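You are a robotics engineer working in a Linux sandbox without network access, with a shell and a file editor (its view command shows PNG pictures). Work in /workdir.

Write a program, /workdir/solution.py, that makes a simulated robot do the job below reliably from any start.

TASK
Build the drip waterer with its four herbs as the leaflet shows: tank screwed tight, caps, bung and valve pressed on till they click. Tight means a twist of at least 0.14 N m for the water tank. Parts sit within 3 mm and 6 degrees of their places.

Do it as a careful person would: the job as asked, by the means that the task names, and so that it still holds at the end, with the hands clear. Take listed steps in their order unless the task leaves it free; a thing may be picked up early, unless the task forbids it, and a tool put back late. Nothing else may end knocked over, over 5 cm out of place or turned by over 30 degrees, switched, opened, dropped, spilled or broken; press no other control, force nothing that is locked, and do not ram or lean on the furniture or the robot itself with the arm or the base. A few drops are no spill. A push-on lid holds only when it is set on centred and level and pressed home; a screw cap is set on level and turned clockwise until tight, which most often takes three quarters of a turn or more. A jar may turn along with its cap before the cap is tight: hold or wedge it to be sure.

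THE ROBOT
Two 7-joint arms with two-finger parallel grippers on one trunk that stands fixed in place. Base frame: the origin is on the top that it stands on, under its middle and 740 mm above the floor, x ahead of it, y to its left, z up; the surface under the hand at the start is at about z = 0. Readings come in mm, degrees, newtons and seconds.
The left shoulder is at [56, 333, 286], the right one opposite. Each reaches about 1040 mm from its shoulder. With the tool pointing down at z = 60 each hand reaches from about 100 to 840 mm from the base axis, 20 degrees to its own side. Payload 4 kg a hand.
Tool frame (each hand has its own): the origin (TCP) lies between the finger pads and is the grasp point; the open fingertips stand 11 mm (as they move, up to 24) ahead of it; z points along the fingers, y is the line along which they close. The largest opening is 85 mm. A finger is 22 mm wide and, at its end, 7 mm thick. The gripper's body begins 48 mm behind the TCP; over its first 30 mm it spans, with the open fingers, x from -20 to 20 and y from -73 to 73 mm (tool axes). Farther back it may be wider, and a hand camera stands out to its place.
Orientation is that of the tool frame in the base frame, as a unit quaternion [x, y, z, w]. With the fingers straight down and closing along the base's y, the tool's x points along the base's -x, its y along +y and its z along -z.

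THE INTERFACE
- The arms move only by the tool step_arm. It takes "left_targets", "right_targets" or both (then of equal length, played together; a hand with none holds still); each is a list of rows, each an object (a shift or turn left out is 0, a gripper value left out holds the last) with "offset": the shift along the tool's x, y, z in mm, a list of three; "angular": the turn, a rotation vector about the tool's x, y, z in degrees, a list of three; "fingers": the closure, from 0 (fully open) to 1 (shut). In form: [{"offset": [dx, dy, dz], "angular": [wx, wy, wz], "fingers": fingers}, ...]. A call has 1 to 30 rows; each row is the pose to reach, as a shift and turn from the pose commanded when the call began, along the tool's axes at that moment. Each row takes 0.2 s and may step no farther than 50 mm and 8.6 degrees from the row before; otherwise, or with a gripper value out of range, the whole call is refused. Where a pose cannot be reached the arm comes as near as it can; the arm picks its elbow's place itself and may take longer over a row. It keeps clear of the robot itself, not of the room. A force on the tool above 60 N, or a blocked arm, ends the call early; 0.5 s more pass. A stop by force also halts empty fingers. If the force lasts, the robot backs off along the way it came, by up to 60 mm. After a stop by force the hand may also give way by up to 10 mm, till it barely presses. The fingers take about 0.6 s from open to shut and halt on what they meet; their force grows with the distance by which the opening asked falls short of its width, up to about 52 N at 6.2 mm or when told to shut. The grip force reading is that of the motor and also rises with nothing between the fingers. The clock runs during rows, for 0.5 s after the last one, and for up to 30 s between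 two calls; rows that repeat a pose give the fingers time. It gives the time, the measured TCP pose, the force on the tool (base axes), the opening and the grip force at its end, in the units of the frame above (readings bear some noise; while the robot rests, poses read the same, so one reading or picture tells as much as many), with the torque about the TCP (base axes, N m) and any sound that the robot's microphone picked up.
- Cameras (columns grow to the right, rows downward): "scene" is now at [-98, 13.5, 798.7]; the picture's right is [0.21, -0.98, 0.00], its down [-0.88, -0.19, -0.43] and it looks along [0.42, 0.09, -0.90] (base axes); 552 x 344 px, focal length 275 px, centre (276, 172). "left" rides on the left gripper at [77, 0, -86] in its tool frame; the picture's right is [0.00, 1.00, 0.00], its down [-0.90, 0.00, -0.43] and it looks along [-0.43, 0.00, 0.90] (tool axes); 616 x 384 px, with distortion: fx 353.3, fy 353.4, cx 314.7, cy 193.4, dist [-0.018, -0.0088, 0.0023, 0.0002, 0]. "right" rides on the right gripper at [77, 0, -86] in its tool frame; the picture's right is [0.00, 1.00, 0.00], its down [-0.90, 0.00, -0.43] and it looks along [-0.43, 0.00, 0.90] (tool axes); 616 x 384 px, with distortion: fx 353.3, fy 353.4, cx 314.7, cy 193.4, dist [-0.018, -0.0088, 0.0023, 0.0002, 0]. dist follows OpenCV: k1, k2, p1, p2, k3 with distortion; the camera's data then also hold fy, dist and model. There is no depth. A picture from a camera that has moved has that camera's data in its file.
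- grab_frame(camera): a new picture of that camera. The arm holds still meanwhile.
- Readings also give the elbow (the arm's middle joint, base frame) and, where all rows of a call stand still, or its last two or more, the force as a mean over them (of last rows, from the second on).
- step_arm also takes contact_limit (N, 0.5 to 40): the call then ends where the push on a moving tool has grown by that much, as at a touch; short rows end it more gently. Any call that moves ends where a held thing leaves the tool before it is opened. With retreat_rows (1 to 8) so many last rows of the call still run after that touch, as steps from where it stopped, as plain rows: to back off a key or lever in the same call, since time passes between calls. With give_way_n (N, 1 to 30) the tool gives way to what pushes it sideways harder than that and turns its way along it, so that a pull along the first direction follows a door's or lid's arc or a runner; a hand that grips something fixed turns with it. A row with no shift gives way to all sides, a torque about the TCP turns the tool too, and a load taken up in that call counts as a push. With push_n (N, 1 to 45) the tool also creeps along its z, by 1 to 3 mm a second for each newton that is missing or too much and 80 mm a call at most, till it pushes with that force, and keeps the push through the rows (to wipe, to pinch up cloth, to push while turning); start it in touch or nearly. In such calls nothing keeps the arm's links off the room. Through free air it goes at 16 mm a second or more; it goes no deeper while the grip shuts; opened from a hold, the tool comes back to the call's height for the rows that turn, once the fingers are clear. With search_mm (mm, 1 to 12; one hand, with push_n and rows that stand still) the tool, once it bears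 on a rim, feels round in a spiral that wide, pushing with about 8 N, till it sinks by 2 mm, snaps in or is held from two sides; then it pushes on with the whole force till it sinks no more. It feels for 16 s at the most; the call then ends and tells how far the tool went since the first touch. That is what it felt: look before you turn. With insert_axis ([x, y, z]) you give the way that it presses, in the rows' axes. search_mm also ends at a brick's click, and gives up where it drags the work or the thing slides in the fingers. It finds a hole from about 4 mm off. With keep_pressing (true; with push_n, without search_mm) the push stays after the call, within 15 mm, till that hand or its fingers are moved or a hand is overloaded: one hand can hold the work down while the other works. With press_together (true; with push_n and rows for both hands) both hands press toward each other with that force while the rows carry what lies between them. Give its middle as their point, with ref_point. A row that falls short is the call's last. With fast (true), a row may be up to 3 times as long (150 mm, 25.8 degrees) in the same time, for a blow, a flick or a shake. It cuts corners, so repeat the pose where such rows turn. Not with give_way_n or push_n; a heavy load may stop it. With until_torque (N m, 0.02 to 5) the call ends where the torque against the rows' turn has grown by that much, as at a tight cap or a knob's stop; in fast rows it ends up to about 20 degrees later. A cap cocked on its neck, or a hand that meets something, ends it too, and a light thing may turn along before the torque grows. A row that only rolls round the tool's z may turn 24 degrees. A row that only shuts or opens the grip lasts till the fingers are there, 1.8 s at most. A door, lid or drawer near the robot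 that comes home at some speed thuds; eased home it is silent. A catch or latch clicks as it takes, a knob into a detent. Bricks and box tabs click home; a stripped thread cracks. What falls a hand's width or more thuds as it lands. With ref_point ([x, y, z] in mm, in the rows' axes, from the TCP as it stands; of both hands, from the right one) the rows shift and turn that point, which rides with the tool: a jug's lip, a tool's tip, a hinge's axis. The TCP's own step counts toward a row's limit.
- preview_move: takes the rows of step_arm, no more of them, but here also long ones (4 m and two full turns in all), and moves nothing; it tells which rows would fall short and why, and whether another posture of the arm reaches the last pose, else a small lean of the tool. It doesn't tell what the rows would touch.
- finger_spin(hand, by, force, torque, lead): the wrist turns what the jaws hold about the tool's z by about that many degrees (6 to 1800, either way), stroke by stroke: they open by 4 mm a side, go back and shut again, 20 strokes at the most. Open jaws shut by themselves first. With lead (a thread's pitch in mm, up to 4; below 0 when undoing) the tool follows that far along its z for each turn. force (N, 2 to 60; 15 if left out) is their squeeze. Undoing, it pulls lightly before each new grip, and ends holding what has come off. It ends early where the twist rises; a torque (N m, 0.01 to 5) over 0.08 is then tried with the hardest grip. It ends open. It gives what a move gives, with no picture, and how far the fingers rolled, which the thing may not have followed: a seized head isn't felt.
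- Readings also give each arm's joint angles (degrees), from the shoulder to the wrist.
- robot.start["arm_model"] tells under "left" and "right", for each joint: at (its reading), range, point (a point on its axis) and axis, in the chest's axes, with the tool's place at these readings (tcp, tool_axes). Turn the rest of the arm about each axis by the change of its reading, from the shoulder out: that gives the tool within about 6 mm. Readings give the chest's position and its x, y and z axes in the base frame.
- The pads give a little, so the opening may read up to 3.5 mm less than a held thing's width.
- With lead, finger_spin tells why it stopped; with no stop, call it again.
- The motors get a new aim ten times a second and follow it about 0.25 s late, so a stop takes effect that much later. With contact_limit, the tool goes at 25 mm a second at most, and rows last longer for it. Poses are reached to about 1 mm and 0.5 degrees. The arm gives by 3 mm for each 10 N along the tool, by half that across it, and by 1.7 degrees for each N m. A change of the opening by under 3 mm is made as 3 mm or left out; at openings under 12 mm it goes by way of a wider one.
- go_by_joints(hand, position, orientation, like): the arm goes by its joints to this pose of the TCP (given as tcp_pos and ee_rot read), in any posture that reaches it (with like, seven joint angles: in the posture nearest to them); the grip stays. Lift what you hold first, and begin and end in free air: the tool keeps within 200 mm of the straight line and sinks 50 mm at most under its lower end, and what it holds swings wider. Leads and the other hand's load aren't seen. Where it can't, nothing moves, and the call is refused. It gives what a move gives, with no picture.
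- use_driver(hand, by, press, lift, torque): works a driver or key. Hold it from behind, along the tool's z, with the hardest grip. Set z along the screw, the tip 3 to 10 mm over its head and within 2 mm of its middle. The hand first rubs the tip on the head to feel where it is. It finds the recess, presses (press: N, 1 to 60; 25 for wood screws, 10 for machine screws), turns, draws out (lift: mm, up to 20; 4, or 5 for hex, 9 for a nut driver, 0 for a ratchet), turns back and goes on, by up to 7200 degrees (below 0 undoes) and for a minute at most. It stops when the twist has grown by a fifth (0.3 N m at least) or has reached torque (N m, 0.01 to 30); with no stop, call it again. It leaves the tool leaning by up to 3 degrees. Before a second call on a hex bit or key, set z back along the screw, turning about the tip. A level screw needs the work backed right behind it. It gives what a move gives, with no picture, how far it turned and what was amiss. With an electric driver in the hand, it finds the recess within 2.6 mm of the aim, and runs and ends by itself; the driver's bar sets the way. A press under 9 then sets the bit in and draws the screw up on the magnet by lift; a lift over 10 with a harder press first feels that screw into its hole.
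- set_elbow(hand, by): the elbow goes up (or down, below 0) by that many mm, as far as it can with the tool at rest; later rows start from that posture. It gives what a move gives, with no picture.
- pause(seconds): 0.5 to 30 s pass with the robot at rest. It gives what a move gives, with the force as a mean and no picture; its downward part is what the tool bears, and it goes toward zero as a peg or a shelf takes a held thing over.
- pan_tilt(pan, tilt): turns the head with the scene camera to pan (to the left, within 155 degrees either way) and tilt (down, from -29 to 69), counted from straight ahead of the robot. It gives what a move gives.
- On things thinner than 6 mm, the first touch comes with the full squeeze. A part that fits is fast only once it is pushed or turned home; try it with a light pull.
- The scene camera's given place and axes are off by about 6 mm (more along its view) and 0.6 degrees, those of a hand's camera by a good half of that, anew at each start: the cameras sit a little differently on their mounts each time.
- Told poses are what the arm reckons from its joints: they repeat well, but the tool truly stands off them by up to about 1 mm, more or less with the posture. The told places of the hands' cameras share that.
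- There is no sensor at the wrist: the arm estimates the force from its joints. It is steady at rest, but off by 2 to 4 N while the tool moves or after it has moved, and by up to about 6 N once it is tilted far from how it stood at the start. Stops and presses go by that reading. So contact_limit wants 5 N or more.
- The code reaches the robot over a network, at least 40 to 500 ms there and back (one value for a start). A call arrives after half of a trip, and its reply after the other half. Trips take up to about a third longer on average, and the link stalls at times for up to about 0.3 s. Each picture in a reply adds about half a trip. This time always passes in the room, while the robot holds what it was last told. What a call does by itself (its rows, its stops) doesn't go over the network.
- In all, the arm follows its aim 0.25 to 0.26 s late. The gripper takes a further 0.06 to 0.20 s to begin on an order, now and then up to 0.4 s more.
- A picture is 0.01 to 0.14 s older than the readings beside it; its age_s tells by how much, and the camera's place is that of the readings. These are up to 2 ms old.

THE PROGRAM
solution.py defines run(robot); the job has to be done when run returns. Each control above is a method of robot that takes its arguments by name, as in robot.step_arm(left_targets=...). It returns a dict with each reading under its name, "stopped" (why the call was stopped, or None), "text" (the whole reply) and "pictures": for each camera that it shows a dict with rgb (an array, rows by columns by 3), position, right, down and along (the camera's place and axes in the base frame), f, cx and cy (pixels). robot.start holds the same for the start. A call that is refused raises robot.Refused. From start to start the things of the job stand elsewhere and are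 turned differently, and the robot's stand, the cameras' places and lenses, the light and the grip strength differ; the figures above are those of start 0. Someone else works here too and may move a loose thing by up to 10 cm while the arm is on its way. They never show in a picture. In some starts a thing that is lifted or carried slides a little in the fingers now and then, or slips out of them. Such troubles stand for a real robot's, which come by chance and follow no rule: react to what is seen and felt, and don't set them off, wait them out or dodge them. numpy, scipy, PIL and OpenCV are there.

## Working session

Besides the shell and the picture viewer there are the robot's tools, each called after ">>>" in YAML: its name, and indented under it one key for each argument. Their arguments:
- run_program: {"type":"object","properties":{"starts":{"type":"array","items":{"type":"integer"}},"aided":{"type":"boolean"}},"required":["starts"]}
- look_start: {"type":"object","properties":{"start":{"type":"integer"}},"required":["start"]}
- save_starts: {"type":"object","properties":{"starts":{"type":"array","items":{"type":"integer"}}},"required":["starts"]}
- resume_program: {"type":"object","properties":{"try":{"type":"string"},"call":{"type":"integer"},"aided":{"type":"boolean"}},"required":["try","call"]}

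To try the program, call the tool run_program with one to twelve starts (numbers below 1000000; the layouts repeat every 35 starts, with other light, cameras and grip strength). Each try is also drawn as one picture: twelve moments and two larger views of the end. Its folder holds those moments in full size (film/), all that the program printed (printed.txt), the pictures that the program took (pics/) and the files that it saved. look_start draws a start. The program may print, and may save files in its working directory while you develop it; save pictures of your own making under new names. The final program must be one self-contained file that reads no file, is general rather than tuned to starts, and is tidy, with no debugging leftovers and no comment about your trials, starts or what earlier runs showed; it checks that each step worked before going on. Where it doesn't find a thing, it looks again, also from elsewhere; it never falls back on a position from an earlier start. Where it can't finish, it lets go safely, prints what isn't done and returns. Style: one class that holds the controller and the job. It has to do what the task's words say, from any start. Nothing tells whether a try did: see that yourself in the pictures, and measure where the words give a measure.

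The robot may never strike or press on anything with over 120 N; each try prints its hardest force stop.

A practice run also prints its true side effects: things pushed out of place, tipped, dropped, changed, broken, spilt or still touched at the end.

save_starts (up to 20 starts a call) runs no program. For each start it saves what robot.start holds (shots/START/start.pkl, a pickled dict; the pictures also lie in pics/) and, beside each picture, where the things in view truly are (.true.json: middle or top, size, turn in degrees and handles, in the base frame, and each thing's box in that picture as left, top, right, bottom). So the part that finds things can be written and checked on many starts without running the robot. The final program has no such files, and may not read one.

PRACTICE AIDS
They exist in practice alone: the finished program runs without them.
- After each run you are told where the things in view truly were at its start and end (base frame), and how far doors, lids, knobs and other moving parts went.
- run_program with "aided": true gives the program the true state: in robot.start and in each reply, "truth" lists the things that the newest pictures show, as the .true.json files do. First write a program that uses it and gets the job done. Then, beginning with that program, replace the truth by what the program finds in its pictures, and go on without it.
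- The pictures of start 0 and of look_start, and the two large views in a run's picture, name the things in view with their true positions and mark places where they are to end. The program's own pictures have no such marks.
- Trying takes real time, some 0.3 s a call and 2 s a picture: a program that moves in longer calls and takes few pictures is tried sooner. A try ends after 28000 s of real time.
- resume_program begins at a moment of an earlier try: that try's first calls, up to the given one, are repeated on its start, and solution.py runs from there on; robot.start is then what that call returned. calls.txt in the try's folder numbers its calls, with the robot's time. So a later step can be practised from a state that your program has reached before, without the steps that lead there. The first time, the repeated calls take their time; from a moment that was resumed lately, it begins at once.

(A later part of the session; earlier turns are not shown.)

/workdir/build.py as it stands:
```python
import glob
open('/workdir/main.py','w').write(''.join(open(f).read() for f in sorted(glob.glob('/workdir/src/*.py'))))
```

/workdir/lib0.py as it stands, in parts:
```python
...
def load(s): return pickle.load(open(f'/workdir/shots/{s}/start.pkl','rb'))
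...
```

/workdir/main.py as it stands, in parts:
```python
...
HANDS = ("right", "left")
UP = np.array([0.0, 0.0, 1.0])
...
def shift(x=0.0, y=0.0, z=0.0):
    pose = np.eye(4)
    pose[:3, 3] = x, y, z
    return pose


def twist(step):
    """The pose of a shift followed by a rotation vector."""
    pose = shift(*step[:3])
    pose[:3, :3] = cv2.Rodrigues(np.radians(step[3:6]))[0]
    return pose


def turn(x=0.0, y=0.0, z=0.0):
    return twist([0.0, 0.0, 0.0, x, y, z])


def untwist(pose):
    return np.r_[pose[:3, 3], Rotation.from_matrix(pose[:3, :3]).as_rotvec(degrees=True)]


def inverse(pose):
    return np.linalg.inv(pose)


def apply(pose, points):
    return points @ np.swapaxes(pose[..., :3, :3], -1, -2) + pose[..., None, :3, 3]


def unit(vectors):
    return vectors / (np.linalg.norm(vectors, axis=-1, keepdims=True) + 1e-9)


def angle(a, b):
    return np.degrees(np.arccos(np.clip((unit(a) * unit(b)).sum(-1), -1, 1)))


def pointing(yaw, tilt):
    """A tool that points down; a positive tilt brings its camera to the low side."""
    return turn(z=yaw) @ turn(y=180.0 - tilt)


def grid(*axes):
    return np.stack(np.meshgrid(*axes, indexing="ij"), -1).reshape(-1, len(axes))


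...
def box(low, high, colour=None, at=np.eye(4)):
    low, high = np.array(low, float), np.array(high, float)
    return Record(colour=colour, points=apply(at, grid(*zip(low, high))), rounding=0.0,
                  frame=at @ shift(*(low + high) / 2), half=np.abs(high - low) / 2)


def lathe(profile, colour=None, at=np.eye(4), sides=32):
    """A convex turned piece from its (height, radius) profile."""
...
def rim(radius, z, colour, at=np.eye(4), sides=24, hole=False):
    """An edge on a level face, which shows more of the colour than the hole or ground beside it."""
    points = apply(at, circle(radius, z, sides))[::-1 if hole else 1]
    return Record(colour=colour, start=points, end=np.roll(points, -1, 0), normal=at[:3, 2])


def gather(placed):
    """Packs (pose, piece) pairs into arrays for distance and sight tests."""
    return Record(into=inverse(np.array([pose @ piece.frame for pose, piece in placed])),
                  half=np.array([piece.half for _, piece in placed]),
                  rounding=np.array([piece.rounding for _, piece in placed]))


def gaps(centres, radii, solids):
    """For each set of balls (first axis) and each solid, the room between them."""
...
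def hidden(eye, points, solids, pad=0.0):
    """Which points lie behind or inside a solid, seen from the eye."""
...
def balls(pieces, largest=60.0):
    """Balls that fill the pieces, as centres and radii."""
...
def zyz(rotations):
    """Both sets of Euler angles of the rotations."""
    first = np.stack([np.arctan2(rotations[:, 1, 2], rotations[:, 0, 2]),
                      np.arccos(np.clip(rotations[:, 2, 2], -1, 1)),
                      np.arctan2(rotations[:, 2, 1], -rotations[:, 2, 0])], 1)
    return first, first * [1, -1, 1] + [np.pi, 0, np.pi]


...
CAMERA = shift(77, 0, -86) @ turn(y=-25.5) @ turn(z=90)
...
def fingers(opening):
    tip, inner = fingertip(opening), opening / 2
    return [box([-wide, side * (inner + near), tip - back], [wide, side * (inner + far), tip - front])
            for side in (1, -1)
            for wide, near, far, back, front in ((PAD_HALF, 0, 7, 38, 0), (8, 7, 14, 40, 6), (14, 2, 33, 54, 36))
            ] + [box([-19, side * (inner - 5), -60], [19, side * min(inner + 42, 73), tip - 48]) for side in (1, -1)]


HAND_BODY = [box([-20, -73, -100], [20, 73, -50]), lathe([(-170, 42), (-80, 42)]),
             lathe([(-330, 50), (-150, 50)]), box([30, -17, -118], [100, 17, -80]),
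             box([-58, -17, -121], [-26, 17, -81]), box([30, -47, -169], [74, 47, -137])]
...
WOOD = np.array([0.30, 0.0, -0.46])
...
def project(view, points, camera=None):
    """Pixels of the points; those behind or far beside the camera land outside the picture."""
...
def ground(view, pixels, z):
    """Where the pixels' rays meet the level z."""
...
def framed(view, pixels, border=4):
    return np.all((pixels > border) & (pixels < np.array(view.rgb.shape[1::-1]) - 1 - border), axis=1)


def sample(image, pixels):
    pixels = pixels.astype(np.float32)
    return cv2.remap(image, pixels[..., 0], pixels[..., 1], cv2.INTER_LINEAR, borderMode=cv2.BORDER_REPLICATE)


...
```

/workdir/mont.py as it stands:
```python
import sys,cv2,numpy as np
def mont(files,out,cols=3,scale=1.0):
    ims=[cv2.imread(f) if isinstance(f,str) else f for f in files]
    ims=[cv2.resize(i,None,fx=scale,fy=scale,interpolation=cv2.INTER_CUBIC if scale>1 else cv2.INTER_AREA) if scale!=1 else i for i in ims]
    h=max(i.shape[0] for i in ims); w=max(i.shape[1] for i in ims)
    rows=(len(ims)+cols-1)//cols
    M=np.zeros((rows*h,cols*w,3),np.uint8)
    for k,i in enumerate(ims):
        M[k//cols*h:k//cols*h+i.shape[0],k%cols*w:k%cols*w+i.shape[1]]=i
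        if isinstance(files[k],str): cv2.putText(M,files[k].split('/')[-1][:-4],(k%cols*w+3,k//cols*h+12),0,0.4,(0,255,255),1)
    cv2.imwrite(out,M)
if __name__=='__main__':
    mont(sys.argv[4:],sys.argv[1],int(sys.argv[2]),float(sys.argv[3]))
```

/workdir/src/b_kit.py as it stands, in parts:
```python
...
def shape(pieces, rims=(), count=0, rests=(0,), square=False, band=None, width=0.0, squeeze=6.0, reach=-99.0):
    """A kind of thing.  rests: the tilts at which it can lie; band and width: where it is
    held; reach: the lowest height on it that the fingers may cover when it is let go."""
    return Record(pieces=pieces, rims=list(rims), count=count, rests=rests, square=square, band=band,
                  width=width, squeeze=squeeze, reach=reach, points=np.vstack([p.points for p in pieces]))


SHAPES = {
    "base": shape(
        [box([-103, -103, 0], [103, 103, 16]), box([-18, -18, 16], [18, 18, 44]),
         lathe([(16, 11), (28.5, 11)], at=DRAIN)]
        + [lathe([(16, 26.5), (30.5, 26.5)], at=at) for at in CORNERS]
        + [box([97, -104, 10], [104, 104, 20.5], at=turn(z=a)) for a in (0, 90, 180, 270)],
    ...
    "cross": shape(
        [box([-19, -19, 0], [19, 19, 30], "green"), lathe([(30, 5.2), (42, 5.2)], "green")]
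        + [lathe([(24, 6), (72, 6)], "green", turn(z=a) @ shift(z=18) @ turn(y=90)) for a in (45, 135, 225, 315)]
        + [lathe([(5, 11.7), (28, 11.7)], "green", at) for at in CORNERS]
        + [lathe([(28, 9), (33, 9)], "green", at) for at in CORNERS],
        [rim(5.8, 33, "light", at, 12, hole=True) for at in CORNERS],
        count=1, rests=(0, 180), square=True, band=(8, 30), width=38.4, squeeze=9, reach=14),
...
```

```bash
cd /workdir/src && python3 - <<'E'
s=open('b_kit.py').read()
s=s.replace('''lathe([(24, 6), (72, 6)], "green", turn(z=a) @ shift(z=18) @ turn(y=90))''','''lathe([(24, 6.3), (72, 6.3)], "green", turn(z=a) @ shift(z=19) @ turn(y=90))''')
s=s.replace("(5, 11.7), (28, 11.7)","(7.3, 11.5), (30.8, 11.5)").replace("(28, 9), (33, 9)","(30.8, 9), (35.7, 9)").replace("rim(5.8, 33,","rim(5.7, 35.7,").replace("box([-19, -19, 0], [19, 19, 30]","box([-18.8, -18.8, 0], [18.8, 18.8, 29.7]")
s=s.rstrip()[:-1]+'''    "bench": shape(
        [box([-800, -20, -100], [20, 2500, -2]), box([10, -100, -100], [200, 2500, 1500]),
         box([-1500, -200, -100], [200, -10, 1500]), box([-560, 1025, 0], [-285, 2500, 85]),
         box([-560, 1095, 0], [-285, 2500, 170]), box([-285, 1105, 0], [0, 2500, 320])],
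        [Record(colour="wood", start=grid([0], range(0, 1000, 100), [0]), end=grid([0], range(100, 1100, 100), [0]),
                normal=UP),
         Record(colour="wood", start=grid(range(-700, 0, 100), [0], [0]), end=grid(range(-600, 100, 100), [0], [0]),
                normal=UP)]),
}
BAY = np.array([[-790, 10], [-10, 1090]])
MAST = [lathe([(0, 62), (40, 62)]), box([-60, -40, 0], [60, 40, 420]), box([-190, -70, 380], [10, 70, 900])]
'''
open('b_kit.py','w').write(s)
E
cat > d_arm.py <<'E'


class Builder:
    """The controller of both arms, and the job."""

    def __init__(self, robot):
        self.robot = robot
        self.readings = dict(robot.start)
        self.arms = {hand: self.arm_model(hand) for hand in HANDS}
        self.things = []
        self.held = None
        self.random = np.random.default_rng(0)

    # ------------------------------------------------------------------- kinematics

    def arm_model(self, hand):
        model, chest = self.readings["arm_model"][hand], np.array(self.readings["chest position"]) * UP
        axes, tool = unit(np.array(model["axis"], float)), shift(*np.add(model["tcp"], chest))
        tool[:3, :3] = Rotation.from_matrix(np.transpose(model["tool_axes"])).as_matrix()
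        arm = Record(hand=hand, at=np.array(model["at"]), axes=axes, points=np.add(model["point"], chest), tool=tool,
                     limits=np.array(model["range"], float), cross=np.array([np.cross(np.eye(3), a) for a in axes]),
                     mount=np.eye(4), calibrated=False, balance=np.ones(3, np.float32))
        straight, points, axes = (value[0] for value in self.forward(arm, np.zeros((1, 7))))
        arm.straight, arm.signs = straight[:3, :3], np.sign(axes[range(7), [2, 1, 2, 1, 2, 1, 2]])
        arm.shoulder = np.r_[points[0, :2], points[1, 2]]
        arm.lengths = np.diff([points[1, 2], points[3, 2], points[5, 2], straight[2, 3]])
        arm.column = [lathe([(0, 48), (230, 48)], at=shift(*points[0, :2])),
                      lathe([(200, 70), (340, 70)], at=shift(*points[0, :2]))]
        return arm

    @staticmethod
    def forward(arm, joints):
        """Tool poses, and the joints' points and axes, for rows of joint angles."""
        angles = np.radians(joints - arm.at)[:, :, None, None]
        turns = np.eye(3) + np.sin(angles) * arm.cross + (1 - np.cos(angles)) * (arm.cross @ arm.cross)
        pose, points, axes = np.tile(np.eye(4), (len(joints), 1, 1)), [], []
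        for k in range(7):
            points.append(pose[:, :3, :3] @ arm.points[k] + pose[:, :3, 3])
            axes.append(pose[:, :3, :3] @ arm.axes[k])
            pose[:, :3, :3] = pose[:, :3, :3] @ turns[:, k]
            pose[:, :3, 3] = points[k] - pose[:, :3, :3] @ arm.points[k]
        return pose @ arm.tool, np.stack(points, 1), np.stack(axes, 1)

    def follow(self, arm, joints, tools, rounds=5):
        """Moves the joints by the least amount to the tool poses; also tells which get there."""
        for _ in range(rounds):
            now, points, axes = self.forward(arm, joints)
            spin = tools[:, :3, :3] @ now[:, :3, :3].transpose(0, 2, 1)
            error = np.c_[(tools - now)[:, :3, 3] / 1000, (spin - spin.transpose(0, 2, 1))[:, [2, 0, 1], [1, 2, 0]] / 2]
            slopes = np.concatenate([np.cross(axes, now[:, None, :3, 3] - points) / 1000, axes], 2)
            square = slopes.transpose(0, 2, 1) @ slopes + 1e-5 * np.eye(6)
            step = np.degrees(slopes @ np.linalg.solve(square, error[..., None]))[..., 0]
            joints = joints + step * np.minimum(1, 20 / (np.abs(step).max(1, keepdims=True) + 1e-9))
        spare = np.minimum(joints - arm.limits[:, 0], arm.limits[:, 1] - joints)
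        return joints, (np.abs(error).max(1) < 1e-3) & np.all(spare > [6, 4, 6, 2.5, 6, 4, 6], 1) & (joints[:, 3] > 16)

    def postures(self, arm, tools):
        """Joint angles that reach the tool poses, with the elbow swung to many places, and each one's pose."""
        upper, fore, hand = arm.lengths
        reach = tools[:, :3, 3] - hand * tools[:, :3, 2] - arm.shoulder
        bends = ((reach ** 2).sum(1) - upper ** 2 - fore ** 2) / (2 * upper * fore)
        pairs = grid(np.flatnonzero((bends > -0.85) & (bends < 0.97)), np.arange(-90, 91, 18))
        index, swing = pairs[:, 0], np.radians(pairs[:, 1:])
        bend, out = np.arccos(bends[index, None]), unit(reach[index])
        high = unit(UP - out * out[:, 2:])
        high = np.cos(swing) * high + np.sin(swing) * np.cross(out, high)
        lift = np.arctan2(fore * np.sin(bend), upper + fore * np.cos(bend))
        frames = [np.stack([np.sin(a) * out - np.cos(a) * high, np.cross(high, out),
                            np.cos(a) * out + np.sin(a) * high], 2) for a in (lift, lift - bend)]
        wrist = frames[1].transpose(0, 2, 1) @ tools[index, :3, :3] @ arm.straight.T
        seeds = np.vstack([np.c_[a, bend, b] for a in zyz(frames[0]) for b in zyz(wrist)])
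        index = np.tile(index, 4)
        joints, good = self.follow(arm, (np.degrees(seeds) * arm.signs + 180) % 360 - 180, tools[index], 4)
        return joints[good], index[good]

    # --------------------------------------------------------------------- readings

    def joints(self, arm):
        return np.array(self.readings[arm.hand + "_joint angles"], float)

    def tool(self, arm):
        pose = shift(*self.readings[arm.hand + "_tcp_pos"])
        pose[:3, :3] = Rotation.from_quat(self.readings[arm.hand + "_ee_rot"]).as_matrix()
        return pose

    def opening(self, arm):
        return float(np.clip(self.readings[arm.hand + "_opening"], 0, 85))

    def other(self, arm):
        return self.arms[HANDS[arm.hand == HANDS[0]]]

    # ------------------------------------------------------------------- free space

    def links(self, arm):
        """The upper arm and forearm as they stand now."""
        points = self.forward(arm, self.joints(arm)[None])[1][0]
        pieces = []
        for start, end, radius in ((points[1], points[3], 68), (points[3], points[5], 62)):
            at = shift(*start) @ turn(*angle(UP, end - start) * unit(np.cross(UP, end - start)))
            pieces.append(lathe([(-50, radius), (np.linalg.norm(end - start) + 50, radius)], at=at, sides=8))
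        return pieces

    def solids(self, arm=None, without=(), seeing=False, parked=True):
        """What is in an arm's way, or in the way of a camera."""
        placed = [(thing.pose, piece) for thing in self.things
                  if not any(thing is skipped for skipped in without) and (seeing or thing.state != "held")
                  for piece in SHAPES[thing.kind].pieces]
        placed += [(np.eye(4), piece) for piece in MAST]
        for each in self.arms.values():
            placed += [(np.eye(4), piece) for piece in each.column]
            if seeing or (parked and each is not arm):
                placed += [(np.eye(4), piece) for piece in self.links(each)]
                body = HAND_BODY[:1] if each is arm else HAND_BODY
                placed += [(self.tool(each), piece) for piece in body + fingers(self.opening(each))]
        return gather(placed)

    @staticmethod
    def hand_balls(opening, cargo=None):
        """Balls that fill the hand and what it carries, a (kind, pose in the tool) pair."""
        centres, radii = balls(fingers(opening) + HAND_BODY)
        if cargo is None:
            return centres, radii
        inner, sizes = balls(SHAPES[cargo[0]].pieces)
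        return np.vstack([centres, apply(cargo[1], inner)]), np.r_[radii, sizes]

    @staticmethod
    def hand_gaps(tools, hand, solids):
        """Room between the hand, at each tool pose, and each of the solids near it."""
        centres, radii = hand
        size = (np.linalg.norm(centres + 110 * UP, axis=1) + radii).max()
        near = (gaps(apply(tools, -110 * UP[None]), np.array([size]), solids) < 40).any(0)
        near[0] = True
        return gaps(apply(tools, centres), radii, Record(**{key: part[near] for key, part in vars(solids).items()}))

    def arm_gaps(self, arm, joints, solids):
        """The least room between the links and the solids, or between the hand and its own upper arm."""
        tools, points, _ = self.forward(arm, joints)
        shoulder, elbow, wrist = points[:, 1, None], points[:, 3, None], points[:, 5, None]
        upper = shoulder + np.array([0.45, 0.65, 0.85, 1])[:, None] * (elbow - shoulder)
        fore = elbow + np.array([0.2, 0.4, 0.6, 0.8, 1])[:, None] * (wrist - elbow)
        room = gaps(np.concatenate([upper, fore], 1), np.array([55, 55, 68, 74, 66, 52, 50, 58, 64.0]), solids).min(1)
        hand = apply(tools, np.array([[0, 0, -10], [0, 0, -80], [55, 0, -120], [0, 0, -190.0]]))
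        own = np.linalg.norm(hand[:, :, None] - upper[:, None], axis=3).min((1, 2)) - 125
        return np.minimum(room, own)

    def options(self, arm, starts, ends, hands, solids, near=0.5):
        """Postures for straight moves from the start poses to the end poses, with their costs in seconds.

        hands: the hand's balls on the way and at the end.
        """
        steps = [(starts, hands[0], 8.0), (0.6 * starts + 0.4 * ends, hands[0], near),
                 (0.25 * starts + 0.75 * ends, hands[0], near), (ends, hands[0], near), (ends, hands[1], near)]
        alive, cost = np.arange(len(starts)), np.zeros(len(starts))
        for tools, hand, least in steps[::-1]:
            if len(alive):
                room = self.hand_gaps(tools[alive], hand, solids)
                cost[alive] += 2 * np.exp(-np.maximum(room[:, 1:], 0) / 6).sum(1)
                alive = alive[room.min(1) > least]
        first, index = self.postures(arm, starts[alive])
        index = alive[index]
        last, good = self.follow(arm, first, ends[index], 4)
        first, last, index = first[good], last[good], index[good]
        if not len(index):
            return None
        room = np.minimum(self.arm_gaps(arm, first, solids), self.arm_gaps(arm, last, solids))
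        spare = np.minimum(*(np.minimum(q - arm.limits[:, 0], arm.limits[:, 1] - q) for q in (first, last)))
        cost = (cost[index] + 20 * np.exp(-room / 25) + (8 * np.exp(-spare / [12, 6, 12, 3, 12, 6, 12])).sum(1)
                + 12 * np.exp(-np.minimum(np.abs(first[:, 5]), np.abs(last[:, 5])) / 10)
                + np.abs(last - first).max(1) / 8)
        good = room > 12
        return Record(joints=first[good], index=index[good], cost=cost[good]) if good.any() else None

    @staticmethod
    def duration(a, b):
        return cdist(np.atleast_2d(a), np.atleast_2d(b), "chebyshev") / 20

    def route(self, arm, goal):
        """Joint angles to pass on a free way from here to the goal."""
        solids = self.solids(arm)
        cargo = (self.held.thing.kind, self.held.grip) if self.held and self.held.arm is arm else None
        hand = self.hand_balls(self.opening(arm), cargo)

        def room(joints):
            tools = self.forward(arm, joints)[0]
            free = np.minimum(self.hand_gaps(tools, hand, solids).min(1), self.arm_gaps(arm, joints, solids))
            return np.minimum(free, tools[:, 0, 3] - self.one("bench").pose[0, 3] - BAY[0, 0]) if cargo else free

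        def passable(a, b):
            tcp = self.forward(arm, np.linspace(a, b, 9))[0][:, :3, 3]
            length = max(np.linalg.norm(np.diff(tcp, axis=0), axis=1).sum(), 4 * np.abs(b - a).max())
            joints = np.linspace(a, b, 3 + int(length / 14))
            from_ends = np.abs(joints[:, None] - ends).max(2)
            needed = np.minimum(16, (at_ends - 1 + 0.7 * from_ends).min(1))
            return all(np.all(room(joints[k::3]) > needed[k::3]) for k in (1, 0, 2))

        ends = np.array([self.joints(arm), goal])
        at_ends, tools, nodes, raised = room(ends), self.forward(arm, ends)[0], [ends], ends
        for height in (50, 110, 180, 260):
            raised, good = self.follow(arm, raised, shift(z=height) @ tools, 6)
            nodes.append(raised[good])
        nodes, verdicts = np.vstack(nodes), {}
        for scatter in (0, 15, 25, 40, 60):
            if scatter:
                share = self.random.random((60, 1))
                extra = ends[0] + share * (ends[1] - ends[0]) + self.random.normal(0, scatter, (60, 7))
                extra = np.clip(extra, arm.limits[:, 0] + 10, arm.limits[:, 1] - 10)
                nodes = np.vstack([nodes, extra[room(extra) > 30][:20]])
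            times = self.duration(nodes, nodes) + cdist(nodes, nodes) / 200 + 1
            for (a, b), verdict in verdicts.items():
                times[a, b] = times[b, a] = times[a, b] * verdict
            for _ in range(40):
                before = dijkstra(times, indices=0, return_predecessors=True)[1]
                if before[1] < 0:
                    break
                path = [1]
                while path[0]:
                    path.insert(0, before[path[0]])
                for a, b in zip(path, path[1:]):
                    if (a, b) not in verdicts:
                        verdicts[a, b] = passable(nodes[a], nodes[b])
                    if not verdicts[a, b]:
                        times[a, b] = times[b, a] = 0
                        break
                else:
                    return nodes[path[1:]]
        raise RuntimeError(f"no free way for the {arm.hand} arm")

    # ----------------------------------------------------------------------- motion

    def command(self, name, **arguments):
        """Calls the robot, keeps the readings and notices when a held part has gone."""
        reply = getattr(self.robot, name)(**arguments)
        self.readings.update(reply)
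        if self.held:
            arm, thing = self.held.arm, self.held.thing
            thing.pose = self.tool(arm) @ self.held.grip
            if self.opening(arm) < SHAPES[thing.kind].width - 3.4:
                self.forget(thing)
                self.held = None
                raise RuntimeError(f"the {thing.kind} slipped out of the fingers")
        return reply

    def glide(self, arm, goal, step=40.0, **limits):
        """Moves the tool straight to a pose."""
        move = untwist(inverse(self.tool(arm)) @ goal)
        count = int(min(29, max(np.linalg.norm(move[:3]) / step, np.linalg.norm(move[3:]) / 6))) + 1
        rows = [{"offset": list(row[:3]), "angular": list(row[3:])} for row in np.linspace(0, move, count + 1)[1:]]
        return self.command("step_arm", **{arm.hand + "_targets": rows}, **limits)

    def set_fingers(self, arm, opening):
        rows = [{"fingers": float(np.clip(1 - opening / 85, 0, 1))}] * 2
        return self.command("step_arm", **{arm.hand + "_targets": rows})

    def swing(self, arm, goal, splits=3):
        """Moves straight in the joints, in pieces if the tool's path bends far."""
        start = self.joints(arm)
        tools = self.forward(arm, np.linspace(start, goal, 11))[0]
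        tcp = tools[:, :3, 3]
        bulge = np.linalg.norm(tcp - np.linspace(tcp[0], tcp[-1], 11), axis=1).max()
        if not splits or (bulge < 150 and tcp[:, 2].min() > tcp[[0, -1], 2].min() - 35):
            try:
                reply = self.command("go_by_joints", hand=arm.hand, position=list(tcp[-1]), like=list(goal),
                                     orientation=list(Rotation.from_matrix(tools[-1, :3, :3]).as_quat()))
            except self.robot.Refused as refusal:
                if not splits:
                    raise RuntimeError(f"a move was refused: {refusal}") from refusal
            else:
                if reply["stopped"]:
                    raise RuntimeError(f"a move was stopped: {reply['stopped']}")
                return
        self.swing(arm, (start + goal) / 2, splits - 1)
        self.swing(arm, goal, splits - 1)

    def travel(self, arm, goal):
        if np.abs(goal - self.joints(arm)).max() > 0.5:
            for joints in self.route(arm, goal):
                self.swing(arm, joints)

    def park(self, arm):
        """Folds the arm up high, over its own side of the bench."""
        outward = np.sign(arm.shoulder[1])
        tools = np.array([shift(*arm.shoulder) @ turn(z=outward * bearing) @ shift(out, 0, 230) @ pointing(yaw, tilt)
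                          for bearing in (-8, 10, 30, 60) for out in (230, 300)
                          for yaw, tilt in ((0, 30), (180, -30), (90, 0), (-90, 0))])
        hand = self.hand_balls(85)
        found = self.options(arm, tools, tools, (hand, hand), self.solids(arm), near=25)
        points = self.forward(arm, found.joints)[1]
        inward = -outward * (points[:, 3, 1] + tools[found.index, 1, 3] - 2 * arm.shoulder[1])
        cost = found.cost + inward / 40 + self.duration(self.joints(arm), found.joints)[0]
        self.travel(arm, found.joints[np.argmin(cost)])
E
cd .. && python3 build.py && python3 - <<'E'
import lib0,json,numpy as np
for s in range(35):
    st=lib0.load(s); print(s,st['left_tcp_pos'],st['right_tcp_pos'],st['left_elbow'],st['right_elbow'],st['chest position'],st['head pan, tilt']) if s%4==0 else 0
print([k for k in st])
E
```

```text
0 [377.7, 261.1, 332.7] [451.9, -84.5, 272.0] [175.9, 501.9, 651.9] [236.2, -297.2, 666.7] [-0.1, -0.1, 285.8] [12.4, 64.8]
4 [539.3, -67.9, 332.3] [205.6, -781.2, 267.6] [322.1, 143.1, 557.1] [128.1, -491.1, 669.0] [-0.1, 0.0, 285.7] [-25.8, 52.9]
8 [543.4, -0.0, 319.4] [62.5, -676.9, 345.5] [290.9, 185.9, 607.0] [59.0, -366.1, 705.1] [0.0, 0.2, 285.7] [-43.2, 57.3]
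12 [454.9, 67.5, 267.4] [384.0, -253.0, 338.2] [238.0, 279.0, 663.1] [117.0, -413.1, 693.9] [-0.1, 0.2, 285.8] [-2.4, 65.0]
16 [444.1, 117.8, 279.1] [401.6, -224.1, 313.3] [220.0, 321.0, 674.8] [163.9, -420.0, 684.0] [-0.0, 0.0, 285.9] [14.2, 68.8]
20 [468.4, 275.9, 249.9] [445.1, -112.8, 293.0] [243.9, 483.9, 632.0] [221.9, -320.9, 674.0] [0.1, 0.1, 285.8] [8.1, 67.1]
24 [416.5, 194.3, 315.0] [440.7, -131.9, 266.2] [144.9, 336.0, 697.9] [219.0, -331.0, 676.0] [0.1, 0.1, 285.9] [26.2, 68.8]
28 [376.8, -13.6, 273.3] [62.8, -676.3, 318.0] [187.0, 220.9, 671.9] [62.0, -372.0, 705.1] [0.1, -0.2, 285.8] [-53.2, 57.0]
32 [430.4, 162.3, 334.2] [443.9, -118.2, 306.0] [174.1, 338.9, 690.9] [216.1, -325.0, 676.0] [0.1, -0.2, 285.9] [4.3, 63.5]
['stopped', 'text', 'time_s', 'left_tcp_pos', 'left_ee_rot', 'left_wrist_force', 'left_moment', 'left_opening', 'left_grip_force', 'left_joint angles', 'left_elbow', 'right_tcp_pos', 'right_ee_rot', 'right_wrist_force', 'right_moment', 'right_opening', 'right_grip_force', 'right_joint angles', 'right_elbow', 'chest position', 'chest axes', 'head pan, tilt', 'pictures', 'arm_model']
```

```bash
cd /workdir/src && cat >> c_see.py <<'E'


def open_pixels(view, solids):
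    """Which pixels look at the bench top with no solid between."""
    rows, columns = view.rgb.shape[:2]
    pixels = grid(range(2, rows, 4), range(2, columns, 4))[:, ::-1]
    free = ~hidden(view.camera[:3, 3], ground(view, pixels, 2.0), solids, pad=3.0)
    return cv2.resize(free.reshape(rows // 4, -1).astype(np.uint8), (columns, rows)) > 0


def from_above(view, image, xs, ys, z):
    """An image laid on the level z; what the picture doesn't show is 0."""
    pixels = project(view, grid(xs, ys, [z]))
    return sample(image, pixels.reshape(len(xs), len(ys), 2)) * framed(view, pixels, 1).reshape(len(xs), len(ys))
E
cat > e_look.py <<'E'

    # ---------------------------------------------------------------------- looking

    def one(self, kind):
        return next((thing for thing in self.things if thing.kind == kind), None)

    def add(self, kind, pose, state):
        self.things.append(Record(kind=kind, pose=pose, state=state, parent=None, range=1000.0))
        return self.things[-1]

    def forget(self, thing):
        self.things = [kept for kept in self.things if kept is not thing]

    def picture(self, arm=None):
        """A new picture from a hand's camera, or else from the head's."""
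        name = arm.hand if arm else "scene"
        shot = self.robot.grab_frame(camera=name)["pictures"][name]
        camera = shift(*shot["position"])
        camera[:3, :3] = Rotation.from_matrix(np.c_[shot["right"], shot["down"], shot["along"]]).as_matrix()
        rgb = cv2.GaussianBlur(shot["rgb"].astype(np.float32), (0, 0), 0.6)
        return Record(arm=arm, camera=camera @ arm.mount if arm else camera, rgb=rgb, logs=np.log(rgb + 8),
                      focal=np.array([shot["f"], shot.get("fy", shot["f"])]), centre=np.array([shot["cx"], shot["cy"]]),
                      distortion=np.array(shot.get("dist", np.zeros(5)), float))

    def find_bench(self):
        """Finds the bench's far right corner, where the wood ends against the walls."""
        pitch, depth = 5, 160
        xs, ys = np.arange(-450, 1100, pitch), np.arange(-1500, 600, pitch)
        ahead, right = np.zeros((2, len(xs), len(ys)))
        pan = self.readings["head pan, tilt"][0]
        for aim in (pan - 40, pan):
            self.command("pan_tilt", pan=aim, tilt=62)
            view = self.picture()
            shown = from_above(view, open_pixels(view, self.solids(seeing=True)).astype(np.float32), xs, ys, 0)
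            shown = cv2.erode(shown, np.ones((7, 7))) > 0.9
            warmth = cv2.blur(from_above(view, view.logs[..., 0] - view.logs[..., 2], xs, ys, 0), (3, 3))
            ahead += shown * np.clip(np.roll(warmth, 2, 0) - np.roll(warmth, -2, 0), -0.15, 0.15)
            right += shown * np.clip(np.roll(warmth, -2, 1) - np.roll(warmth, 2, 1), -0.15, 0.15)
        ahead, right = np.cumsum(ahead[:, ::-1], 1)[:, ::-1], np.cumsum(right, 0)
        score = (ahead + right)[depth:] - (ahead + right)[:-depth]
        row, column = np.unravel_index(np.argmax(score), score.shape)
        self.add("bench", shift(xs[row + depth], ys[column]), "fixed")

    def viewpoints(self, arm, target, distances, leans=(0, 20, 38)):
        """Tool poses from which the arm's camera shows the target well, and postures for them."""
        cameras = [shift(*target) @ turn(z=bearing) @ turn(y=lean) @ shift(z=distance) @ turn(z=yaw - bearing)
                   @ turn(x=180) @ turn(x=-8) for distance in distances for lean in leans
                   for bearing in (range(0, 360, 60) if lean else [0]) for yaw in range(0, 360, 45)]
        tools = np.array(cameras) @ inverse(CAMERA)
        hand, solids = self.hand_balls(self.opening(arm)), self.solids(arm)
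        eyes = np.array(cameras)[:, :3, 3]
        sight = gaps(target + np.linspace(0.12, 1, 14)[:, None] * (eyes - target)[:, None], np.zeros(14),
                     self.solids(arm, without=[thing for thing in self.things if thing.state == "unseen"]))
        keep = (sight.min(1) > 8) & (tools[:, 2, 2] < -0.5)
        found = self.options(arm, tools[keep], tools[keep], (hand, hand), solids, near=15)
        if found:
            found.tools = tools[keep][found.index]
            found.cost += angle(eyes[keep] - target, UP)[found.index] / 8
            found.cost += self.duration(self.joints(arm), found.joints)[0]
        return found

    def look_at(self, target, distances, arms=None, avoid=()):
        """Takes a picture of a point with the arm that gets there soonest, not from the tool poses to avoid."""
        choices = []
        for arm in arms or self.arms.values():
            found = self.viewpoints(arm, np.array(target, float), distances)
            if found:
                for tool in avoid:
                    found.cost += 0.25 * np.maximum(0, 100 - angle(found.tools[:, :3, 1], tool[:3, 1]))
                choices.append((found.cost.min(), arm, found.joints[np.argmin(found.cost)]))
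        if not choices:
            return None
        _, arm, joints = min(choices, key=lambda choice: choice[0])
        self.travel(arm, joints)
        return self.picture(arm)

    def sweep(self, cells, distances, radius=220):
        """Yields pictures until every cell of the bench top has been in one, or can't be seen."""
        while len(cells):
            crowd = (cdist(cells, cells) < radius).sum(1)
            target = cells[np.argmax(crowd)]
            view = self.look_at(target, distances)
            done = np.linalg.norm(cells - target, axis=1) < 45
            if view:
                eye, solids = view.camera[:3, 3], self.solids(view.arm, self.of_state("unseen", "loose"), seeing=True)
                done |= (framed(view, project(view, cells), 22) & ~hidden(eye, cells + 20 * UP, solids, pad=12)
                         & (angle(eye - cells, UP) < 50))
                yield view
            cells = cells[~done]

    def of_state(self, *states):
        return [thing for thing in self.things if thing.state in states]

    def bay_cells(self, pitch=40):
        """Points all over the free bench top between the right wall and the neighbouring kit."""
        cells = grid(*(np.arange(low + pitch / 2, high, pitch) for low, high in BAY.T), [0.0])
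        cells = apply(self.one("bench").pose, cells)
        solids = self.solids(without=self.of_state("unseen", "loose"), parked=False)
        return cells[gaps(cells[:, None] + 22 * UP, np.zeros(1), solids).min(1) > 15]

    def rise(self, arm, height):
        tool = self.tool(arm)
        if tool[2, 3] < height:
            self.glide(arm, shift(z=height - tool[2, 3]) @ tool)
E
python3 - <<'E'
s=open('b_kit.py').read()
s=s.replace('''}
BAY =''','''    "unseen": shape([box([-830, 0, 0], [0, 2500, 200]), box([-260, 330, 0], [0, 2500, 320])]),
}
BAY =''')
open('b_kit.py','w').write(s)
E
cd .. && python3 build.py && cat > mock.py <<'E'
"""kinematic stand-in for offline planner tests"""
from main import *
import lib0, json, time
def post_of(s):
    T=json.load(open(f'/workdir/shots/{s%35}/pics/000_scene.true.json'))['things']
    return np.array([t for t in T if 'post' in t['name']][0]['centre'])*[1,1,0]
class Mock:
    class Refused(Exception): pass
    def __init__(s,start): s.start=lib0.load(start); s.t=0; s.n=0; s.pics=0
    def bind(s,b): s.b=b
    def out(s,arm,q):
        T=s.b.forward(arm,q[None])[0][0]; h=arm.hand; s.n+=1
        return {h+'_joint angles':list(q),h+'_tcp_pos':list(T[:3,3]),h+'_ee_rot':list(Rotation.from_matrix(T[:3,:3]).as_quat()),'stopped':None,'text':''}
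    def pan_tilt(s,**k): return {}
    def go_by_joints(s,hand,like,**k):
        arm=s.b.arms[hand]; s.t+=0.5+np.abs(np.array(like)-s.b.joints(arm)).max()/20; return s.out(arm,np.array(like))
    def step_arm(s,**k):
        h='left' if 'left_targets' in k else 'right'; arm=s.b.arms[h]; q=s.b.joints(arm)[None]; T=s.b.tool(arm); r={}
        for row in k[h+'_targets']:
            q,ok=s.b.follow(arm,q,(T@twist(np.r_[row.get('offset',[0,0,0]),row.get('angular',[0,0,0])].astype(float)))[None]); s.t+=0.2
            if 'fingers' in row: r[h+'_opening']=max(85*(1-row['fingers']),getattr(s,'width',0))
        s.t+=0.5; return {**s.out(arm,q[0]),**r}
    def grab_frame(s,camera):
        p=dict(s.start['pictures'][camera]); s.pics+=1
        if camera!='scene':
            C=s.b.tool(s.b.arms[camera])@CAMERA; p.update(position=C[:3,3],right=C[:3,0],down=C[:3,1],along=C[:3,2])
        return {'pictures':{camera:p}}
E
cat > t3.py <<'E'
from mock import *
import sys
np.set_printoptions(precision=1,suppress=True,linewidth=200)
for s in range(35):
    m=Mock(s); b=Builder(m); m.bind(b); t=time.time(); b.find_bench()
    c=b.one('bench').pose[:2,3]-post_of(s)[:2]; t1=time.time()-t
    if s%4: print(s,c); continue
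    for a in b.arms.values(): b.rise(a,380)
    b.add('unseen',b.one('bench').pose,'unseen')
    try:
        V=[(v.arm.hand[0],v.camera[:3,3].round().astype(int).tolist()) for v in b.sweep(b.bay_cells(),(520,620))]
    except RuntimeError as e: V=e
    print(s,c,round(t1,1),round(time.time()-t,1),'sim',round(m.t),V)
E
OMP_NUM_THREADS=1 python3 t3.py
```

```text
0 [ 268. -275.] 0.3 2.8 sim 52 [('r', [280, -160, 520]), ('l', [360, 240, 520]), ('l', [80, 480, 520]), ('l', [520, 520, 520]), ('r', [374, -216, 583]), ('l', [480, 40, 520]), ('r', [-40, -400, 520]), ('l', [600, 320, 520]), ('l', [49, 126, 489]), ('r', [-178, -360, 489]), ('l', [280, 520, 520]), ('l', [-40, 640, 520]), ('l', [-89, 514, 489])]
1 [ 278. -265.]
2 [ 268. -280.]
3 [ 263. -840.]
4 [ 633. -845.] 0.3 1.5 sim 26 [('r', [334, -939, 489]), ('r', [436, -636, 489]), ('r', [694, -939, 489]), ('r', [633, -590, 583]), ('r', [445, -550, 620]), ('r', [774, -619, 489]), ('r', [494, -836, 489]), ('r', [165, -1193, 410]), ('r', [633, -470, 583])]
5 [ 268. -265.]
6 [ 258. -280.]
7 [ 258. -280.]
8 [ 263. -285.] 0.3 2.4 sim 32 [('r', [155, -810, 520]), ('r', [355, -370, 520]), ('r', [515, -770, 520]), ('l', [221, -66, 583]), ('l', [475, -50, 520]), ('r', [61, -826, 583]), ('r', [489, -826, 583]), ('r', [595, -530, 520]), ('r', [-134, -524, 489]), ('l', [115, -10, 520]), ('l', [635, 30, 520]), ('r', [355, -810, 520])]
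9 [ 258. -285.]
10 [ 268. -280.]
11 [ 268. -265.]
12 [ 273. -270.] 0.2 2.0 sim 21 no free way for the right arm
13 [ 273. -275.]
14 [ 268. -290.]
15 [ 253. -255.]
16 [ 253. -280.] 0.3 2.8 sim 38 no free way for the right arm
17 [ 268. -295.]
18 [ 268. -290.]
19 [ 258. -275.]
20 [ 268. -265.] 0.2 2.0 sim 28 no free way for the right arm
21 [ 253. -285.]
22 [ 628. -845.]
23 [ 283. -280.]
24 [ 263. -285.] 0.2 2.6 sim 43 [('r', [275, -170, 520]), ('l', [355, 230, 520]), ('l', [515, 430, 520]), ('l', [75, 190, 520]), ('l', [35, 510, 520]), ('r', [369, -226, 583]), ('l', [555, 190, 520]), ('r', [-45, -410, 520]), ('l', [275, 430, 520]), ('l', [186, 1, 489]), ('l', [133, 70, 489]), ('l', [84, 156, 489])]
25 [ 268. -255.]
26 [ 268. -280.]
27 [ 258. -280.]
28 [ 268. -260.] 0.2 2.5 sim 32 [('r', [160, -785, 520]), ('r', [320, -225, 520]), ('r', [520, -585, 520]), ('l', [40, -145, 520]), ('r', [348, -825, 583]), ('r', [560, -305, 520]), ('r', [-40, -985, 520]), ('r', [-49, -579, 489]), ('l', [120, 15, 520]), ('l', [320, -25, 520]), ('l', [226, -121, 583]), ('r', [280, -545, 520])]
29 [ 268. -290.]
30 [ 268. -265.]
31 [ 293. -285.]
32 [ 278. -275.] 0.2 2.8 sim 50 no free way for the right arm
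33 [  633. -1045.]
34 [ 633. -745.]
```

```bash
cd /workdir && cat > t4.py <<'E'
from mock import *
from mont import mont
np.set_printoptions(precision=1,suppress=True,linewidth=200)
ims=[]
for s in (3,4,22,33,34,0):
    m=Mock(s); b=Builder(m); m.bind(b); view=b.picture()
    xs, ys = np.arange(-450, 1100, 5), np.arange(-1500, 600, 5)
    shown = from_above(view, open_pixels(view, b.solids(seeing=True)).astype(np.float32), xs, ys, 0)
    w=from_above(view, view.logs[..., 0] - view.logs[..., 2], xs, ys, 0); w2=from_above(view, view.logs[..., 0] - view.logs[..., 1], xs, ys, 0)
    im=np.dstack([from_above(view,view.rgb[...,k].copy(),xs,ys,0) for k in (2,1,0)])*(0.6+0.4*shown[...,None])*1.4
    ims+= [im[::-1,::-1].clip(0,255).astype('uint8'),cv2.applyColorMap((w2*shown*550).clip(0,255).astype('uint8')[::-1,::-1],cv2.COLORMAP_JET)]
mont(ims,'tmp/a.png',4,1)
s=12
m=Mock(s); b=Builder(m); m.bind(b); b.find_bench()
for a in b.arms.values(): b.rise(a,380)
b.add('unseen',b.one('bench').pose,'unseen')
r=b.route
def route(arm,goal):
    print(arm.hand,b.joints(arm),goal,b.forward(arm,goal[None])[0][0,:3,3],b.tool(b.other(arm))[:3,3]); return r(arm,goal)
b.route=route
list(b.sweep(b.bay_cells(),(520,620)))
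E
OMP_NUM_THREADS=1 python3 t4.py 2>&1 | tail -30
```

```text
left [ 19.1  24.3 -24.8  64.4  10.   93.2 138.5] [ 16.6  -2.4   0.1  91.7 -15.5  98.9 117.2] [278.6 178.6 414.8] [ 384. -253.  380.]
left [ 16.6  -2.4   0.1  91.7 -15.5  98.9 117.2] [ 40.7  18.7   0.   65.8 -37.2  92.4  92.5] [ 285.3 -111.3  468.1] [ 384. -253.  380.]
left [ 40.7  18.7   0.   65.8 -37.2  92.4  92.5] [ 14.4  16.9  44.2  73.2 -28.4  89.   72. ] [531.4 378.6 414.8] [ 384. -253.  380.]
right [-50.4  13.5 -78.5  88.8  13.   88.5 151.8] [ -9.2  13.3   0.1  74.1 -14.3  82.5  54.8] [ 531.4 -328.6  414.8] [531.4 378.6 414.8]
left [ 14.4  16.9  44.2  73.2 -28.4  89.   72. ] [-33.3 -25.8  36.1 103.4  -1.5 104.3 110.5] [ 91.4 458.6 414.8] [ 531.4 -328.6  414.8]
right [ -9.2  13.3   0.1  74.1 -14.3  82.5  54.8] [29.7 29.1 -0.  50.6 -4.6 83.4 15.2] [571.4  -8.6 414.8] [ 91.4 458.6 414.8]
right [29.7 29.1 -0.  50.6 -4.6 83.4 15.2] [ 44.    7.7   0.1  71.6 -26.8 101.1  37.8] [221.1  17.4 483.8] [ 91.4 458.6 414.8]
right [ 44.    7.7   0.1  71.6 -26.8 101.1  37.8] [122.7  15.1 -77.1  91.9  -8.8  96.7  65.8] [-176.9 -447.4  389.8] [ 91.4 458.6 414.8]
Traceback (most recent call last):
  File "/workdir/t4.py", line 21, in <module>
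    list(b.sweep(b.bay_cells(),(520,620)))
    ~~~~^^^^^^^^^^^^^^^^^^^^^^^^^^^^^^^^^^
  File "/workdir/main.py", line 785, in sweep
    view = self.look_at(target, distances)
  File "/workdir/main.py", line 777, in look_at
    self.travel(arm, joints)
    ~~~~~~~~~~~^^^^^^^^^^^^^
  File "/workdir/main.py", line 689, in travel
    for joints in self.route(arm, goal):
                  ~~~~~~~~~~^^^^^^^^^^^
  File "/workdir/t4.py", line 19, in route
    print(arm.hand,b.joints(arm),goal,b.forward(arm,goal[None])[0][0,:3,3],b.tool(b.other(arm))[:3,3]); return r(arm,goal)
                                                                                                               ~^^^^^^^^^^
  File "/workdir/main.py", line 639, in route
    raise RuntimeError(f"no free way for the {arm.hand} arm")
RuntimeError: no free way for the right arm
```

View /workdir/tmp/a.png

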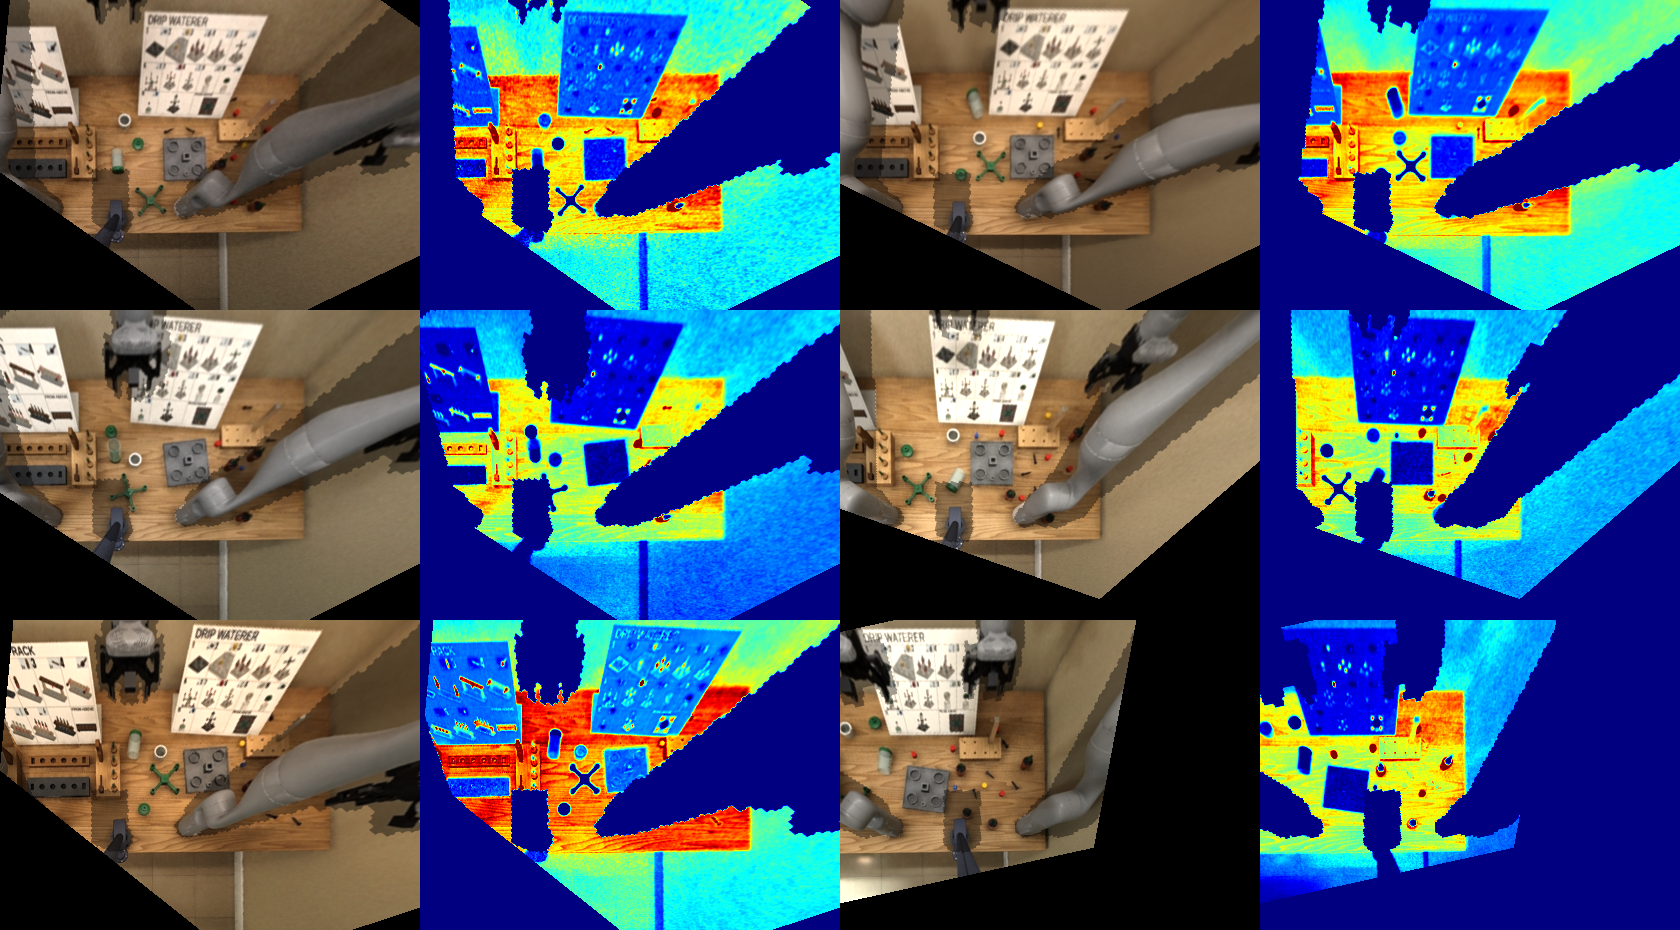

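```bash
cd /workdir/src && python3 - <<'E'
s=open('e_look.py').read()
a=s.index("        pitch, depth = 5, 160"); b=s.index("    def viewpoints")
s=s[:a]+'''        pitch, depth = 5, 800
        xs, ys = np.arange(-450, 1100, pitch), np.arange(-1500, 600, pitch)
        close = (np.abs(xs - 200) < 250)[:, None] & (np.abs(ys) < 420)
        wood = np.zeros((len(xs), len(ys)))
        pan = self.readings["head pan, tilt"][0]
        for aim in (pan - 35, pan):
            self.command("pan_tilt", pan=aim, tilt=62)
            view = self.picture()
            shown = from_above(view, open_pixels(view, self.solids(seeing=True)).astype(np.float32), xs, ys, 0) > 0.9
            warmth = from_above(view, view.logs[..., 0] - view.logs[..., 1], xs, ys, 0)
            usual = np.percentile(warmth[shown & close], 60) if (shown & close).any() else WOOD[0]
            wood += shown * np.clip(warmth - usual + 0.055, -0.04, 0.04)
        total = np.cumsum(np.cumsum(wood[:, ::-1], 1)[:, ::-1], 0)
        inside = total[depth // pitch:] - total[:-depth // pitch]
        row, column = np.unravel_index(np.argmax(inside), inside.shape)
        self.add("bench", shift(xs[row] + depth, ys[column]), "fixed")

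'''+s[b:]
a=s.index("        choices = []\n"); b=s.index("    def sweep")
s=s[:a]+'''        choices = []
        for arm in arms or self.arms.values():
            found = self.viewpoints(arm, np.array(target, float), distances)
            if found:
                for tool in avoid:
                    found.cost += 0.25 * np.maximum(0, 100 - angle(found.tools[:, :3, 1], tool[:3, 1]))
                choices.append((arm, found))
        for arm, found in sorted(choices, key=lambda choice: choice[1].cost.min()):
            if self.travel(arm, found.joints, found.cost) is not None:
                return self.picture(arm)
        return None

'''+s[b:]
s=s.replace('''            found.cost += angle(eyes[keep] - target, UP)[found.index] / 8
            found.cost += self.duration(self.joints(arm), found.joints)[0]
''','''            found.cost += angle(eyes[keep] - target, UP)[found.index] / 8
            found.cost += self.duration(self.joints(arm), found.joints)[0]
''').replace("(tools[:, 2, 2] < -0.5)","(tools[:, 2, 2] < -0.5) & (tools[:, 0, 3] > -40)")
open('e_look.py','w').write(s)
s=open('d_arm.py').read()
s=s.replace('''        raise RuntimeError(f"no free way for the {arm.hand} arm")
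''','''        return None
''').replace('"""Joint angles to pass on a free way from here to the goal."""','"""Joint angles to pass on a free way from here to the goal, or None."""')
a=s.index("    def travel("); b=s.index("    def park(")
s=s[:a]+'''    def travel(self, arm, goals, costs):
        """Goes to the cheapest of the postures that has a free way to it; tells which, or None."""
        costs = np.array(costs, float)
        for _ in range(4):
            best = np.argmin(costs)
            if np.isinf(costs[best]):
                break
            way = self.route(arm, goals[best])
            if way is not None:
                for joints in way:
                    self.swing(arm, joints)
                return best
            costs[np.abs(goals - goals[best]).max(1) < 35] = np.inf
        return None

'''+s[b:]
s=s.replace("self.travel(arm, found.joints[np.argmin(cost)])","self.travel(arm, found.joints, cost)")
open('d_arm.py','w').write(s)
E
cd .. && python3 build.py && sed -i 's/if s%4: print(s,c); continue/print(s,c,end=" "); continue/' t3.py && OMP_NUM_THREADS=1 python3 t3.py
cat > rec.py <<'E'
"""records all calls and replies for offline replay"""
import pickle, time
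class Rec:
    def __init__(s,robot,verbose=False):
        s._r=robot; s.start=robot.start; s.Refused=robot.Refused; s._f=open('log.pkl','wb'); pickle.dump(robot.start,s._f); s.n=0; s.verbose=verbose
    def __getattr__(s,name):
        def call(**k):
            s.n+=1
            try: r=getattr(s._r,name)(**k)
            except s.Refused as e:
                pickle.dump((name,k,str(e)),s._f); s._f.flush(); print('   REFUSED',name,str(e)[:200]); raise
            pickle.dump((name,k,r),s._f); s._f.flush()
            std=('left joints','right joints','time_s','left_','right_','chest','head')
            if name!='grab_frame':
                for l in r['text'].split('\n'):
                    if l and not l.startswith(std): print(f'   [{s.n}]',l[:260])
            return r
        return call
def read(path):
    out=[]
    with open(path+'/log.pkl','rb') as f:
        while True:
            try: out.append(pickle.load(f))
            except EOFError: return out[0],out[1:]
E
cat > solution.py <<'E'
import sys; sys.path.insert(0,'/workdir')
from main import *
from rec import Rec
import pickle
def run(robot):
    b=Builder(Rec(robot)); b.find_bench(); print(b.one('bench').pose[:2,3])
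    for a in b.arms.values(): b.rise(a,380)
    b.add('unseen',b.one('bench').pose,'unseen'); V=[]
    for v in b.sweep(b.bay_cells(),(500,600)):
        V.append((v.arm.hand,dict((k,x) for k,x in b.readings.items() if k not in('pictures',)),b.robot.n))
    pickle.dump((b.one('bench').pose,V),open('views.pkl','wb')); print(len(V))
E
```

```text
0 [ 273. -270.] 1 [ 273. -270.] 2 [ 268. -280.] 3 [ 263. -255.] 4 [ 253. -305.] 5 [ 268. -265.] 6 [ 258. -275.] 7 [ 263. -280.] 8 [ 263. -280.] 9 [ 258. -290.] 10 [ 263. -280.] 11 [ 268. -270.] 12 [ 283. -270.] 13 [ 283. -270.] 14 [ 268. -290.] 15 [ 253. -260.] 16 [ 258. -285.] 17 [ 268. -295.] 18 [ 263. -285.] 19 [ 258. -280.] 20 [ 268. -270.] 21 [ 253. -290.] 22 [ 278. -270.] 23 [ 288. -275.] 24 [ 263. -285.] 25 [ 263. -265.] 26 [ 263. -280.] 27 [ 258. -285.] 28 [ 263. -260.] 29 [ 268. -285.] 30 [ 268. -265.] 31 [ 273. -290.] 32 [ 283. -275.] 33 [ 278. -250.] 34 [ 268. -295.] 
```

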